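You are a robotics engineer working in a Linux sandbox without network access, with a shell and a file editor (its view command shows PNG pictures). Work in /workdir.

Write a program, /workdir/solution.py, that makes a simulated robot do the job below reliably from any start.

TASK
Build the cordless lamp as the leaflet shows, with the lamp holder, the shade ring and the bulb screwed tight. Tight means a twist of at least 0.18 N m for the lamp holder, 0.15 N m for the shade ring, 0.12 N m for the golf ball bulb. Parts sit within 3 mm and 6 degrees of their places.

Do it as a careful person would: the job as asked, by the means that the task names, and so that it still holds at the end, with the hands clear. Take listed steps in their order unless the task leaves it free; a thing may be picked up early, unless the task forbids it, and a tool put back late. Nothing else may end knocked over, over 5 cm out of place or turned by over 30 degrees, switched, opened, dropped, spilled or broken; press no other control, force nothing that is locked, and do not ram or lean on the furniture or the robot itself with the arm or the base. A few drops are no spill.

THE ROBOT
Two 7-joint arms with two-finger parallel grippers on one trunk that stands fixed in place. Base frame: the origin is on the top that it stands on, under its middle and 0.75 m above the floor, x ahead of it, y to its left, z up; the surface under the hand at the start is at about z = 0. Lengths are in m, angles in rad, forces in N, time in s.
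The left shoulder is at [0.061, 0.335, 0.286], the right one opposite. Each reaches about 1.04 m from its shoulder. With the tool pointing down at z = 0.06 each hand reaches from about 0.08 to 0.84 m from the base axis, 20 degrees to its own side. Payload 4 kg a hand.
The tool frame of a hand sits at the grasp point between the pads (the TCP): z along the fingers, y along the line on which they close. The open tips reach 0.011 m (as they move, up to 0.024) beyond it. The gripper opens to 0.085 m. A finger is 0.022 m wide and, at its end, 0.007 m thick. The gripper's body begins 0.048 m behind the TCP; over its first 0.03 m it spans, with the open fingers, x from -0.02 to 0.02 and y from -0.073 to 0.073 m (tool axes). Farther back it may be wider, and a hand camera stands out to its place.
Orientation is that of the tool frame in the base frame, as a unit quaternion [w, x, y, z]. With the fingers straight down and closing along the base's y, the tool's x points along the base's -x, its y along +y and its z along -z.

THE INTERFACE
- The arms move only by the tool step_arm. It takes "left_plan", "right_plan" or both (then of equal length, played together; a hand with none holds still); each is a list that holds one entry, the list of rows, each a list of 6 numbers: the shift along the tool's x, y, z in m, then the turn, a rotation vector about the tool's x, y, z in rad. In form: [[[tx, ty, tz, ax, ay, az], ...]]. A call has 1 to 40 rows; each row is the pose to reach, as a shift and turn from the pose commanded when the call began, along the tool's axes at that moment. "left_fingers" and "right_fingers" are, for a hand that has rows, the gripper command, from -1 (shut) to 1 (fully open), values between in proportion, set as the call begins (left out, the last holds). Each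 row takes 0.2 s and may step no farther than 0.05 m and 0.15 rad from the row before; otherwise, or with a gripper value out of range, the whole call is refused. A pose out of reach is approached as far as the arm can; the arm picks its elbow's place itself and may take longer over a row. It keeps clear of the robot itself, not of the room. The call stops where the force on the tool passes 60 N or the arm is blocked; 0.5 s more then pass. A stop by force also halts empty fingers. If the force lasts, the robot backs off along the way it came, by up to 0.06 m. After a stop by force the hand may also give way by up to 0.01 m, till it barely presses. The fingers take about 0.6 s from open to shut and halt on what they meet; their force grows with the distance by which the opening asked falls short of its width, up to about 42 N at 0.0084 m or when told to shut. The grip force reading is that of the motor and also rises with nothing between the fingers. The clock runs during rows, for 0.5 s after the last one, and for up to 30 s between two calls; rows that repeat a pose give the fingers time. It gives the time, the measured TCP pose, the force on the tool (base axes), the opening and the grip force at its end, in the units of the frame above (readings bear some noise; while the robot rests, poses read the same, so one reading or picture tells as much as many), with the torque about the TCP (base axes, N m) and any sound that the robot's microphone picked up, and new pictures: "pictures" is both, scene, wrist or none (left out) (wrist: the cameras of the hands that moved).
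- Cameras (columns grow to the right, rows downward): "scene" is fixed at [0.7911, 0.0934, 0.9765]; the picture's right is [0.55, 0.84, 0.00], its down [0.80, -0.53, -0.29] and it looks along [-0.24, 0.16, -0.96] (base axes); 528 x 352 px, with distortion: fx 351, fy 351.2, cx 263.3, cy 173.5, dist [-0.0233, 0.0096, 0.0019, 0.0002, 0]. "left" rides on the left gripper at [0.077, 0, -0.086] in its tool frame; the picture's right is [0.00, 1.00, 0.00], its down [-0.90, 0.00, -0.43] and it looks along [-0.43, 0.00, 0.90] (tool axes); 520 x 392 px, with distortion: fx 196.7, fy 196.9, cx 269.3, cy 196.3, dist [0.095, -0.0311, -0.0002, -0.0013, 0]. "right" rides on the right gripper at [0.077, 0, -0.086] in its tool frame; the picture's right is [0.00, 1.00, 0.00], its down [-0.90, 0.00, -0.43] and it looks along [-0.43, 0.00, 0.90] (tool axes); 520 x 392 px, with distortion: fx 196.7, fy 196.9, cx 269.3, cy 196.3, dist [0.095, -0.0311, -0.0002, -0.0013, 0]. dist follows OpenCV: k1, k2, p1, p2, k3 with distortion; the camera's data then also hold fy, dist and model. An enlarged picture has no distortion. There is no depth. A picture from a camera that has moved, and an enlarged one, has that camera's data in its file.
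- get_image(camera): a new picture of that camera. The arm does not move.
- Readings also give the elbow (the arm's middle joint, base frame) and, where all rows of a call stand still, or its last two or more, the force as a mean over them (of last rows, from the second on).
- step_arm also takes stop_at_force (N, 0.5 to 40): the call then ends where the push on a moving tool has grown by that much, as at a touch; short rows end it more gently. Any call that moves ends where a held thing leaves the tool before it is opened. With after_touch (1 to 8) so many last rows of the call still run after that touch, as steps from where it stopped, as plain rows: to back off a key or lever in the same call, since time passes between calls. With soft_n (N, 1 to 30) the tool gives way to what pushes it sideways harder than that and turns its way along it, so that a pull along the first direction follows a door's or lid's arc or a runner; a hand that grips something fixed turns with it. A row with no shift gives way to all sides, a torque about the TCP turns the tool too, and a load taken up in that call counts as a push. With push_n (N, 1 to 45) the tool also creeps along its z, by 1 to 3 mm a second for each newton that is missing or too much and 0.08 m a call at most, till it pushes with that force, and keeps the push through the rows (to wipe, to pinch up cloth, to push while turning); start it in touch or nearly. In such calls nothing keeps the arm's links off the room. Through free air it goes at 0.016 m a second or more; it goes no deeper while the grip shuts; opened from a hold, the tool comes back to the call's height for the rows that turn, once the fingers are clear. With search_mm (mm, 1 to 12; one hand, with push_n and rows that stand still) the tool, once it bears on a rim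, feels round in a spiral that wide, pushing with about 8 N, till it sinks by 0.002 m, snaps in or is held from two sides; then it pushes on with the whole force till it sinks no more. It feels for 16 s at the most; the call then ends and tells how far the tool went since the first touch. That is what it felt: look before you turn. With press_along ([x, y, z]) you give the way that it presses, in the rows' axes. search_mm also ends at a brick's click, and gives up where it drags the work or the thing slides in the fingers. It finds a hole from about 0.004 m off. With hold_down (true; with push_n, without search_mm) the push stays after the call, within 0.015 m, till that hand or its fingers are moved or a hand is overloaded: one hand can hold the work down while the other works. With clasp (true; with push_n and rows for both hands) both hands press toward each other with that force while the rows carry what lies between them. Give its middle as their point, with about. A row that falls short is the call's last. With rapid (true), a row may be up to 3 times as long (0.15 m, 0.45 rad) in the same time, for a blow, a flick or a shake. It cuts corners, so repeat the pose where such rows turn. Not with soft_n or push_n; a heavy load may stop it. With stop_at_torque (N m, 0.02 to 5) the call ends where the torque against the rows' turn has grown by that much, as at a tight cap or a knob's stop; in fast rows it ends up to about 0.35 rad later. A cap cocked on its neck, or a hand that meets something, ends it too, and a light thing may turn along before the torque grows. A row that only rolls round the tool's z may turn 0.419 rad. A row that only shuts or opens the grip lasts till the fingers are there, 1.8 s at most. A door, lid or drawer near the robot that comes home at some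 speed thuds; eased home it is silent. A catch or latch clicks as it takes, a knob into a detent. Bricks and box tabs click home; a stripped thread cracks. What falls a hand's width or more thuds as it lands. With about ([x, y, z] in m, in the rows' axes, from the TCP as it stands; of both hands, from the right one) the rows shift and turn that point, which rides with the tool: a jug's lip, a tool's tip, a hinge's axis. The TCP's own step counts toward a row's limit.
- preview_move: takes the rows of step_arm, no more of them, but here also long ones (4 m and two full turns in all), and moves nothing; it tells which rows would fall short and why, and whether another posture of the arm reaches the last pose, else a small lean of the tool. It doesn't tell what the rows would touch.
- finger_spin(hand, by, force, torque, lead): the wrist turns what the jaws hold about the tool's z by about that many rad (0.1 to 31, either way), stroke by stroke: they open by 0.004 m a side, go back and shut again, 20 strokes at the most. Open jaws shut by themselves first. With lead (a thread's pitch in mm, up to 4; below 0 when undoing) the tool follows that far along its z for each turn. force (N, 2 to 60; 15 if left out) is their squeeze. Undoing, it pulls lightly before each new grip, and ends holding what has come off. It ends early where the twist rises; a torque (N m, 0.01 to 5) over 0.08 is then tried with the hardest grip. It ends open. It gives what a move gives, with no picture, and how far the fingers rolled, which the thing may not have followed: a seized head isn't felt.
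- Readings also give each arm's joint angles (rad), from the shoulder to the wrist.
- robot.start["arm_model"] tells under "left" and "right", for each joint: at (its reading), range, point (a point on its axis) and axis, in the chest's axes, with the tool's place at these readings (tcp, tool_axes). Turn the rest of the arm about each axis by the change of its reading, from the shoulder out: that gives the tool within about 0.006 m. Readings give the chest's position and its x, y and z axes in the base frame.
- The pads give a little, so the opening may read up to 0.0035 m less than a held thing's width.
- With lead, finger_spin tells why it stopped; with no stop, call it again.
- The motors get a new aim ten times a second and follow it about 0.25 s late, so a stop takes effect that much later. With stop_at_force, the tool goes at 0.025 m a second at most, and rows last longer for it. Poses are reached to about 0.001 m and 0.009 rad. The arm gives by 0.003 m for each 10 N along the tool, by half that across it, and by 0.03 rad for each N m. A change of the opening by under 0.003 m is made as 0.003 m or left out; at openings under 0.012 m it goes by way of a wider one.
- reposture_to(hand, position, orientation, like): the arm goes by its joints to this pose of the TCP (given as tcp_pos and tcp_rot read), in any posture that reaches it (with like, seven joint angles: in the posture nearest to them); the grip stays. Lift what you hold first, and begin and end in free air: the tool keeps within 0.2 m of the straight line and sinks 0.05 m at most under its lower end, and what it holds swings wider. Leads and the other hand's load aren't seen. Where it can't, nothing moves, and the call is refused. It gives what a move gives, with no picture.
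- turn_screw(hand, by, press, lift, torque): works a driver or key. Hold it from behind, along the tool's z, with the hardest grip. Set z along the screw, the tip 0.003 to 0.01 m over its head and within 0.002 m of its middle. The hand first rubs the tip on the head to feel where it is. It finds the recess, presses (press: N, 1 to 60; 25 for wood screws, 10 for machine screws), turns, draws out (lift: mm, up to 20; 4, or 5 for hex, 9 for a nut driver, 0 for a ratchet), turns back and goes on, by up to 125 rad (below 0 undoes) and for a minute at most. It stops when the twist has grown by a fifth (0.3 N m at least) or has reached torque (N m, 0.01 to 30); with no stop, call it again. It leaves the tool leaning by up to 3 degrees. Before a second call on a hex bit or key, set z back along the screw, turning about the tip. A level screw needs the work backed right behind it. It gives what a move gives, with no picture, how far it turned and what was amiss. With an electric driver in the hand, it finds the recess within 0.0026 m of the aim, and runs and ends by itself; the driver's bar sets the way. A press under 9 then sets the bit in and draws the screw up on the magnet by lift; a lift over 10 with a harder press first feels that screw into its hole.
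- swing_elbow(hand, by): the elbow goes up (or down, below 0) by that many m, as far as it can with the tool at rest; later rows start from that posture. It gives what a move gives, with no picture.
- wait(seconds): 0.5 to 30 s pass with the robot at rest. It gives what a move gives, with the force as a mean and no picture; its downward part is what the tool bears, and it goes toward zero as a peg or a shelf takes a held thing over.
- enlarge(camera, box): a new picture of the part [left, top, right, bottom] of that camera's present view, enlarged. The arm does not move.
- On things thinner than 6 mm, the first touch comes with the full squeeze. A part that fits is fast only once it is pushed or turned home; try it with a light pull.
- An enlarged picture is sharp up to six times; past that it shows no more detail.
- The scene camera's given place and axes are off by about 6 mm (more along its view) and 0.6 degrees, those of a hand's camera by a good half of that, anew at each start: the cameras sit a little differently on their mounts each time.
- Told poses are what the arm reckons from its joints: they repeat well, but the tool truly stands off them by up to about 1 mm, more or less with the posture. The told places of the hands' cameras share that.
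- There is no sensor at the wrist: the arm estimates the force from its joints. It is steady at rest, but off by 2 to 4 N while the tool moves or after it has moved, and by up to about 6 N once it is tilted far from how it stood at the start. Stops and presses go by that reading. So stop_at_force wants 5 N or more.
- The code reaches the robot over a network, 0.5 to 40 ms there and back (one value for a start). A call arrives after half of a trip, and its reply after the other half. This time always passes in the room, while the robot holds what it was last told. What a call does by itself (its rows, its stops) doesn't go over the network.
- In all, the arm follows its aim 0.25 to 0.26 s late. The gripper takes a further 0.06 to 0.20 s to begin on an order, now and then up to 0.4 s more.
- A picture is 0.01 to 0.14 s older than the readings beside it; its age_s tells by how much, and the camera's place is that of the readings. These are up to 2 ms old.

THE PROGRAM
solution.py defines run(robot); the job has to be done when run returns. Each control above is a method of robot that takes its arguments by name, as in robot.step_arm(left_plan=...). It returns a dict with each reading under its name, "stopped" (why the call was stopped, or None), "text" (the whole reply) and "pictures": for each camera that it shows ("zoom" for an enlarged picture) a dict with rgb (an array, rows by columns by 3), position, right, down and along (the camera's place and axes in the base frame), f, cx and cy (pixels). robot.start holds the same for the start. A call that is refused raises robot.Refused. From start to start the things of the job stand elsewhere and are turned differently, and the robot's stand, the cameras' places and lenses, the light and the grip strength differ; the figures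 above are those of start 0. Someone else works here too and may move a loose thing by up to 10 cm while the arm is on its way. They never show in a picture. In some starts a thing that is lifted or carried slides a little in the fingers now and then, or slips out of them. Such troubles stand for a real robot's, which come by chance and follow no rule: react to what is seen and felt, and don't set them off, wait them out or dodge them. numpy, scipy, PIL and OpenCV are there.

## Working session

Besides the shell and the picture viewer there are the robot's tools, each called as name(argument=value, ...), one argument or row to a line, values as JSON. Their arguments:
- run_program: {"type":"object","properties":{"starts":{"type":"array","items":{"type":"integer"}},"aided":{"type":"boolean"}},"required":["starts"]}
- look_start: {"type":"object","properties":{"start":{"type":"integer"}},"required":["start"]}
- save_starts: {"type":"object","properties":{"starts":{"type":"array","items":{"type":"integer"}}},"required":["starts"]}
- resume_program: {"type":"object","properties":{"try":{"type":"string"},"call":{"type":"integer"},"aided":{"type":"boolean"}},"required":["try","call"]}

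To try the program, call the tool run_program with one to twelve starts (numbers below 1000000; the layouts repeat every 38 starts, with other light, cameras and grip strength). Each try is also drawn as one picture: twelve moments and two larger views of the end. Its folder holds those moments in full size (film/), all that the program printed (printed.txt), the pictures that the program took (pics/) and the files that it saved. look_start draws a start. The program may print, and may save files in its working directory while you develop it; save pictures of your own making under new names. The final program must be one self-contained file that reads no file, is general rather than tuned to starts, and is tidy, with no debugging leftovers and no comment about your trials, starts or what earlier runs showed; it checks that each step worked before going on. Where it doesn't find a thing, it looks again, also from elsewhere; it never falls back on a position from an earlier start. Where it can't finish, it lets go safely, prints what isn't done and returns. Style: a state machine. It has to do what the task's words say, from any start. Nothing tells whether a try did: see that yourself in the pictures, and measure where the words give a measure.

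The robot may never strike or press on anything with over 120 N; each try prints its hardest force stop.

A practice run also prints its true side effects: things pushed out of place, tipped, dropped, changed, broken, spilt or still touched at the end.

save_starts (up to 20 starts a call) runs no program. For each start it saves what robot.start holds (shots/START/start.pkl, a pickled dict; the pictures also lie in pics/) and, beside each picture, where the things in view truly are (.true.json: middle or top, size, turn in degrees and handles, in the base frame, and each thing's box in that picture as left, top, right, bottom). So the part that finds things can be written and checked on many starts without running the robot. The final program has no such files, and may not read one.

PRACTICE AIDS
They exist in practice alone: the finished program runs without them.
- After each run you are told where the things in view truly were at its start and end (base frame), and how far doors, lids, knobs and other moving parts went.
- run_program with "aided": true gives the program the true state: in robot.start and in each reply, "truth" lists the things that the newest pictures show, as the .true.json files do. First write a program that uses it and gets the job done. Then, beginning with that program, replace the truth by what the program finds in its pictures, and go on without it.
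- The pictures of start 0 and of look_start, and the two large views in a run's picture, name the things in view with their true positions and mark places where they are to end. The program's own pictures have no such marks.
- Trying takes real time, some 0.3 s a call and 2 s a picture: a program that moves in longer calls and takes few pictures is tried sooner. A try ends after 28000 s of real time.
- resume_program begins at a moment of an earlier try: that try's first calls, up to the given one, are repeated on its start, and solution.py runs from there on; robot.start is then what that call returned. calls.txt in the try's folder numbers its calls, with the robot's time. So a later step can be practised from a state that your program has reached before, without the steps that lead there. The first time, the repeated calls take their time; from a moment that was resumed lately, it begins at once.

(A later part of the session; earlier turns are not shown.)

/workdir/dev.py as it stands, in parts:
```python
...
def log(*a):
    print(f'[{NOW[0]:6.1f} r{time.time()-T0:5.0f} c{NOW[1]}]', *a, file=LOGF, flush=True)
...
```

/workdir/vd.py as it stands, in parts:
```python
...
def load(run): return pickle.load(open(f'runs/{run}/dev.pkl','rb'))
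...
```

run_program(
  starts=[0,21,12,19],
  aided=true,
)

```text
start 0: the program ran to its end; ended at 1103 s after 473 calls; force stops 0; side effects: none; picture: runs/020_start0/film.png
truly, at the start (base frame, m): lamp base middle [0.379, 0.162, 0.114], turned -77.0 degrees; foot collar middle [0.606, 0.118, 0.014], turned 122.0 degrees; large crystal ball middle [0.521, -0.123, 0.031], turned -3.0 degrees; spacer middle [0.654, -0.013, 0.011], turned -53.0 degrees; medium crystal ball middle [0.559, -0.038, 0.027], turned 119.0 degrees; spacer middle [0.442, 0.021, 0.011], turned 122.0 degrees; small crystal ball middle [0.497, 0.049, 0.022], turned -94.0 degrees; neck sleeve middle [0.711, 0.014, 0.017], turned -153.0 degrees; drum shade middle [0.287, 0.378, 0.05], turned 122.0 degrees; lamp holder middle [0.462, 0.393, 0.034], turned 122.0 degrees; shade ring middle [0.371, 0.466, 0.013], turned -161.0 degrees; golf ball bulb middle [0.313, 0.494, 0.022], turned -59.0 degrees; cordless lamp leaflet middle [0.196, 0.035, 0.133], turned 121.0 degrees; lamp stem tray middle [0.561, 0.001, 0.008], turned 122.0 degrees; lamp shade tray middle [0.334, 0.408, 0.012], turned 122.0 degrees
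truly, at the end (base frame, m): lamp base middle [0.379, 0.161, 0.114], turned -79.0 degrees; foot collar middle [0.38, 0.162, 0.029], turned 46.0 degrees; large crystal ball middle [0.378, 0.161, 0.064], turned -42.0 degrees; medium crystal ball middle [0.38, 0.162, 0.123], turned 82.0 degrees; spacer middle [0.379, 0.161, 0.096], turned 178.0 degrees; small crystal ball middle [0.379, 0.161, 0.174], turned -79.0 degrees; neck sleeve middle [0.379, 0.162, 0.203], turned 67.0 degrees; drum shade middle [0.38, 0.161, 0.262], turned -105.0 degrees; lamp holder middle [0.379, 0.161, 0.244], turned -92.0 degrees; shade ring middle [0.379, 0.161, 0.26], turned -148.0 degrees; golf ball bulb middle [0.511, 0.289, 0.017], turned 0.0 degrees; storm peg middle [0.463, -0.71, 0.243], turned -157.0 degrees; peg tray middle [0.511, -0.786, 0.237], turned -148.0 degrees; parcel label middle [0.464, -0.711, 0.125], turned -148.0 degrees; teal shorts middle [0.065, 0.56, 0.036], its own corners (two of the hem, then the upper outer ends) [[0.053, 0.499, 0.006], [0.14, 0.569, 0.006], [0.166, 0.557, 0.03], [0.071, 0.46, 0.01]], the middle of its top edge [0.144, 0.594, 0.05], 19% lying open
Not done: bulb
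done 10 sim 1102.7 real 1452 again {'10:FIND': 10, '10:GRASP': 5, '10:SURVEY': 4, '10:SET_DOWN': 1}

start 21: the program ran to its end; ended at 2984 s after 1164 calls; force stops 1, the hardest at 68 N; side effects: none; picture: runs/020_start21/film.png
truly, at the start (base frame, m): lamp base middle [0.514, -0.324, 0.114], turned 13.0 degrees; foot collar middle [0.574, -0.562, 0.014], turned 50.0 degrees; large crystal ball middle [0.335, -0.519, 0.031], turned 159.0 degrees; spacer middle [0.493, -0.647, 0.011], turned 60.0 degrees; medium crystal ball middle [0.458, -0.572, 0.027], turned -165.0 degrees; spacer middle [0.431, -0.437, 0.011], turned 50.0 degrees; small crystal ball middle [0.519, -0.511, 0.022], turned -7.0 degrees; neck sleeve middle [0.495, -0.708, 0.017], turned 48.0 degrees; drum shade middle [0.693, -0.154, 0.05], turned 55.0 degrees; lamp holder middle [0.774, -0.309, 0.034], turned 55.0 degrees; shade ring middle [0.854, -0.244, 0.013], turned -5.0 degrees; golf ball bulb middle [0.898, -0.175, 0.023], turned -153.0 degrees; lamp stem tray middle [0.449, -0.556, 0.008], turned 50.0 degrees; cordless lamp leaflet middle [0.357, -0.143, 0.133], turned 63.0 degrees
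truly, at the end (base frame, m): lamp base middle [0.513, -0.317, 0.114], turned -21.0 degrees; foot collar middle [0.513, -0.318, 0.029], turned -148.0 degrees; large crystal ball middle [0.513, -0.318, 0.064], turned 3.0 degrees; spacer middle [0.512, -0.318, 0.151], turned -147.0 degrees; medium crystal ball middle [0.512, -0.317, 0.123], turned 1.0 degrees; spacer middle [0.512, -0.318, 0.096], turned -3.0 degrees; small crystal ball middle [0.513, -0.318, 0.174], turned 161.0 degrees; drum shade middle [0.512, -0.318, 0.262], turned -144.0 degrees; lamp holder middle [0.513, -0.317, 0.244], turned -104.0 degrees; shade ring middle [0.513, -0.317, 0.26], turned -72.0 degrees; golf ball bulb middle [0.898, -0.173, 0.023], turned -158.0 degrees
Not done: shade ring, bulb
done 9 sim 2983.8 real 4159 again {'9:FIND': 10, '9:GRASP': 2, '9:SET_DOWN': 1, '9:SURVEY': 7}

start 12: the program ran to its end; ended at 1389 s after 710 calls; force stops 0; side effects: none; picture: runs/020_start12/film.png
truly, at the start (base frame, m): lamp base middle [0.335, -0.301, 0.114], turned -116.0 degrees; foot collar middle [0.356, -0.532, 0.014], turned 46.0 degrees; large crystal ball middle [0.1, -0.478, 0.031], turned 156.0 degrees; spacer middle [0.249, -0.644, 0.011], turned 46.0 degrees; medium crystal ball middle [0.207, -0.562, 0.027], turned -132.0 degrees; spacer middle [0.222, -0.397, 0.011], turned 46.0 degrees; small crystal ball middle [0.473, -0.406, 0.017], turned -150.0 degrees; neck sleeve middle [0.285, -0.616, 0.017], turned 58.0 degrees; drum shade middle [0.529, -0.159, 0.05], turned 50.0 degrees; lamp holder middle [0.596, -0.32, 0.034], turned 50.0 degrees; shade ring middle [0.628, -0.259, 0.013], turned -163.0 degrees; golf ball bulb middle [0.715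, -0.172, 0.022], turned -133.0 degrees; teal shorts middle [0.651, 0.102, 0.036], its own corners (two of the hem, then the upper outer ends) [[0.589, 0.098, 0.006], [0.678, 0.031, 0.006], [0.673, 0.003, 0.03], [0.555, 0.071, 0.01]], the middle of its top edge [0.703, 0.034, 0.05], 19% lying open; lamp shade tray middle [0.571, -0.195, 0.012], turned 50.0 degrees; cordless lamp leaflet middle [0.24, -0.075, 0.133], turned 38.0 degrees; lamp stem tray middle [0.232, -0.517, 0.008], turned 46.0 degrees
truly, at the end (base frame, m): lamp base middle [0.34, -0.299, 0.114], turned -168.0 degrees; foot collar middle [0.34, -0.3, 0.029], turned -121.0 degrees; large crystal ball middle [0.34, -0.3, 0.064], turned 102.0 degrees; spacer middle [0.339, -0.3, 0.151], turned -114.0 degrees; medium crystal ball middle [0.34, -0.3, 0.123], turned 95.0 degrees; small crystal ball middle [0.339, -0.3, 0.174], turned -157.0 degrees; drum shade middle [0.341, -0.298, 0.262], turned -57.0 degrees; lamp holder middle [0.34, -0.299, 0.244], turned 4.0 degrees; shade ring middle [0.34, -0.299, 0.26], turned 78.0 degrees; golf ball bulb middle [0.715, -0.172, 0.022], turned -133.0 degrees; lamp stem tray middle [0.232, -0.517, 0.008], turned 46.0 degrees
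Not done: bulb
done 10 sim 1388.5 real 2521 again {'10:FIND': 10, '10:GRASP': 9}

start 19: the program ran to its end; ended at 1317 s after 685 calls; force stops 0; side effects: none; picture: runs/020_start19/film.png
truly, at the start (base frame, m): lamp base middle [0.416, 0.288, 0.114], turned -137.0 degrees; foot collar middle [0.635, 0.292, 0.014], turned 144.0 degrees; large crystal ball middle [0.771, 0.117, 0.027], turned -40.0 degrees; spacer middle [0.76, 0.201, 0.011], turned 144.0 degrees; medium crystal ball middle [0.648, 0.052, 0.027], turned 179.0 degrees; spacer middle [0.518, 0.142, 0.011], turned 144.0 degrees; small crystal ball middle [0.51, 0.373, 0.017], turned -47.0 degrees; neck sleeve middle [0.82, 0.187, 0.012], turned -106.0 degrees; drum shade middle [0.203, 0.447, 0.05], turned -119.0 degrees; lamp holder middle [0.394, 0.491, 0.034], turned 142.0 degrees; shade ring middle [0.354, 0.567, 0.013], turned -62.0 degrees; golf ball bulb middle [0.268, 0.589, 0.032], turned 142.0 degrees; storm peg middle [0.81, -0.529, 0.243], turned -135.0 degrees; parcel label middle [0.811, -0.53, 0.125], turned -126.0 degrees; storm peg middle [0.859, -0.565, 0.243], turned -120.0 degrees; lamp shade tray middle [0.27, 0.461, 0.012], turned 142.0 degrees
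truly, at the end (base frame, m): lamp base middle [0.42, 0.289, 0.114], turned -172.0 degrees; foot collar middle [0.419, 0.29, 0.029], turned 53.0 degrees; large crystal ball middle [0.42, 0.289, 0.064], turned -144.0 degrees; spacer middle [0.419, 0.289, 0.151], turned 48.0 degrees; medium crystal ball middle [0.42, 0.289, 0.123], turned 139.0 degrees; spacer middle [0.42, 0.288, 0.096], turned -108.0 degrees; small crystal ball middle [0.42, 0.289, 0.174], turned 75.0 degrees; neck sleeve middle [0.42, 0.289, 0.203], turned 156.0 degrees; drum shade middle [0.42, 0.291, 0.262], turned -7.0 degrees; lamp holder middle [0.42, 0.289, 0.244], turned -155.0 degrees; shade ring middle [0.42, 0.289, 0.26], turned -134.0 degrees; golf ball bulb middle [0.42, 0.289, 0.282], turned -33.0 degrees; lamp shade tray middle [0.27, 0.461, 0.012], turned 142.0 degrees
The lamp is built.
done 11 sim 1317.0 real 2185 again {}
```

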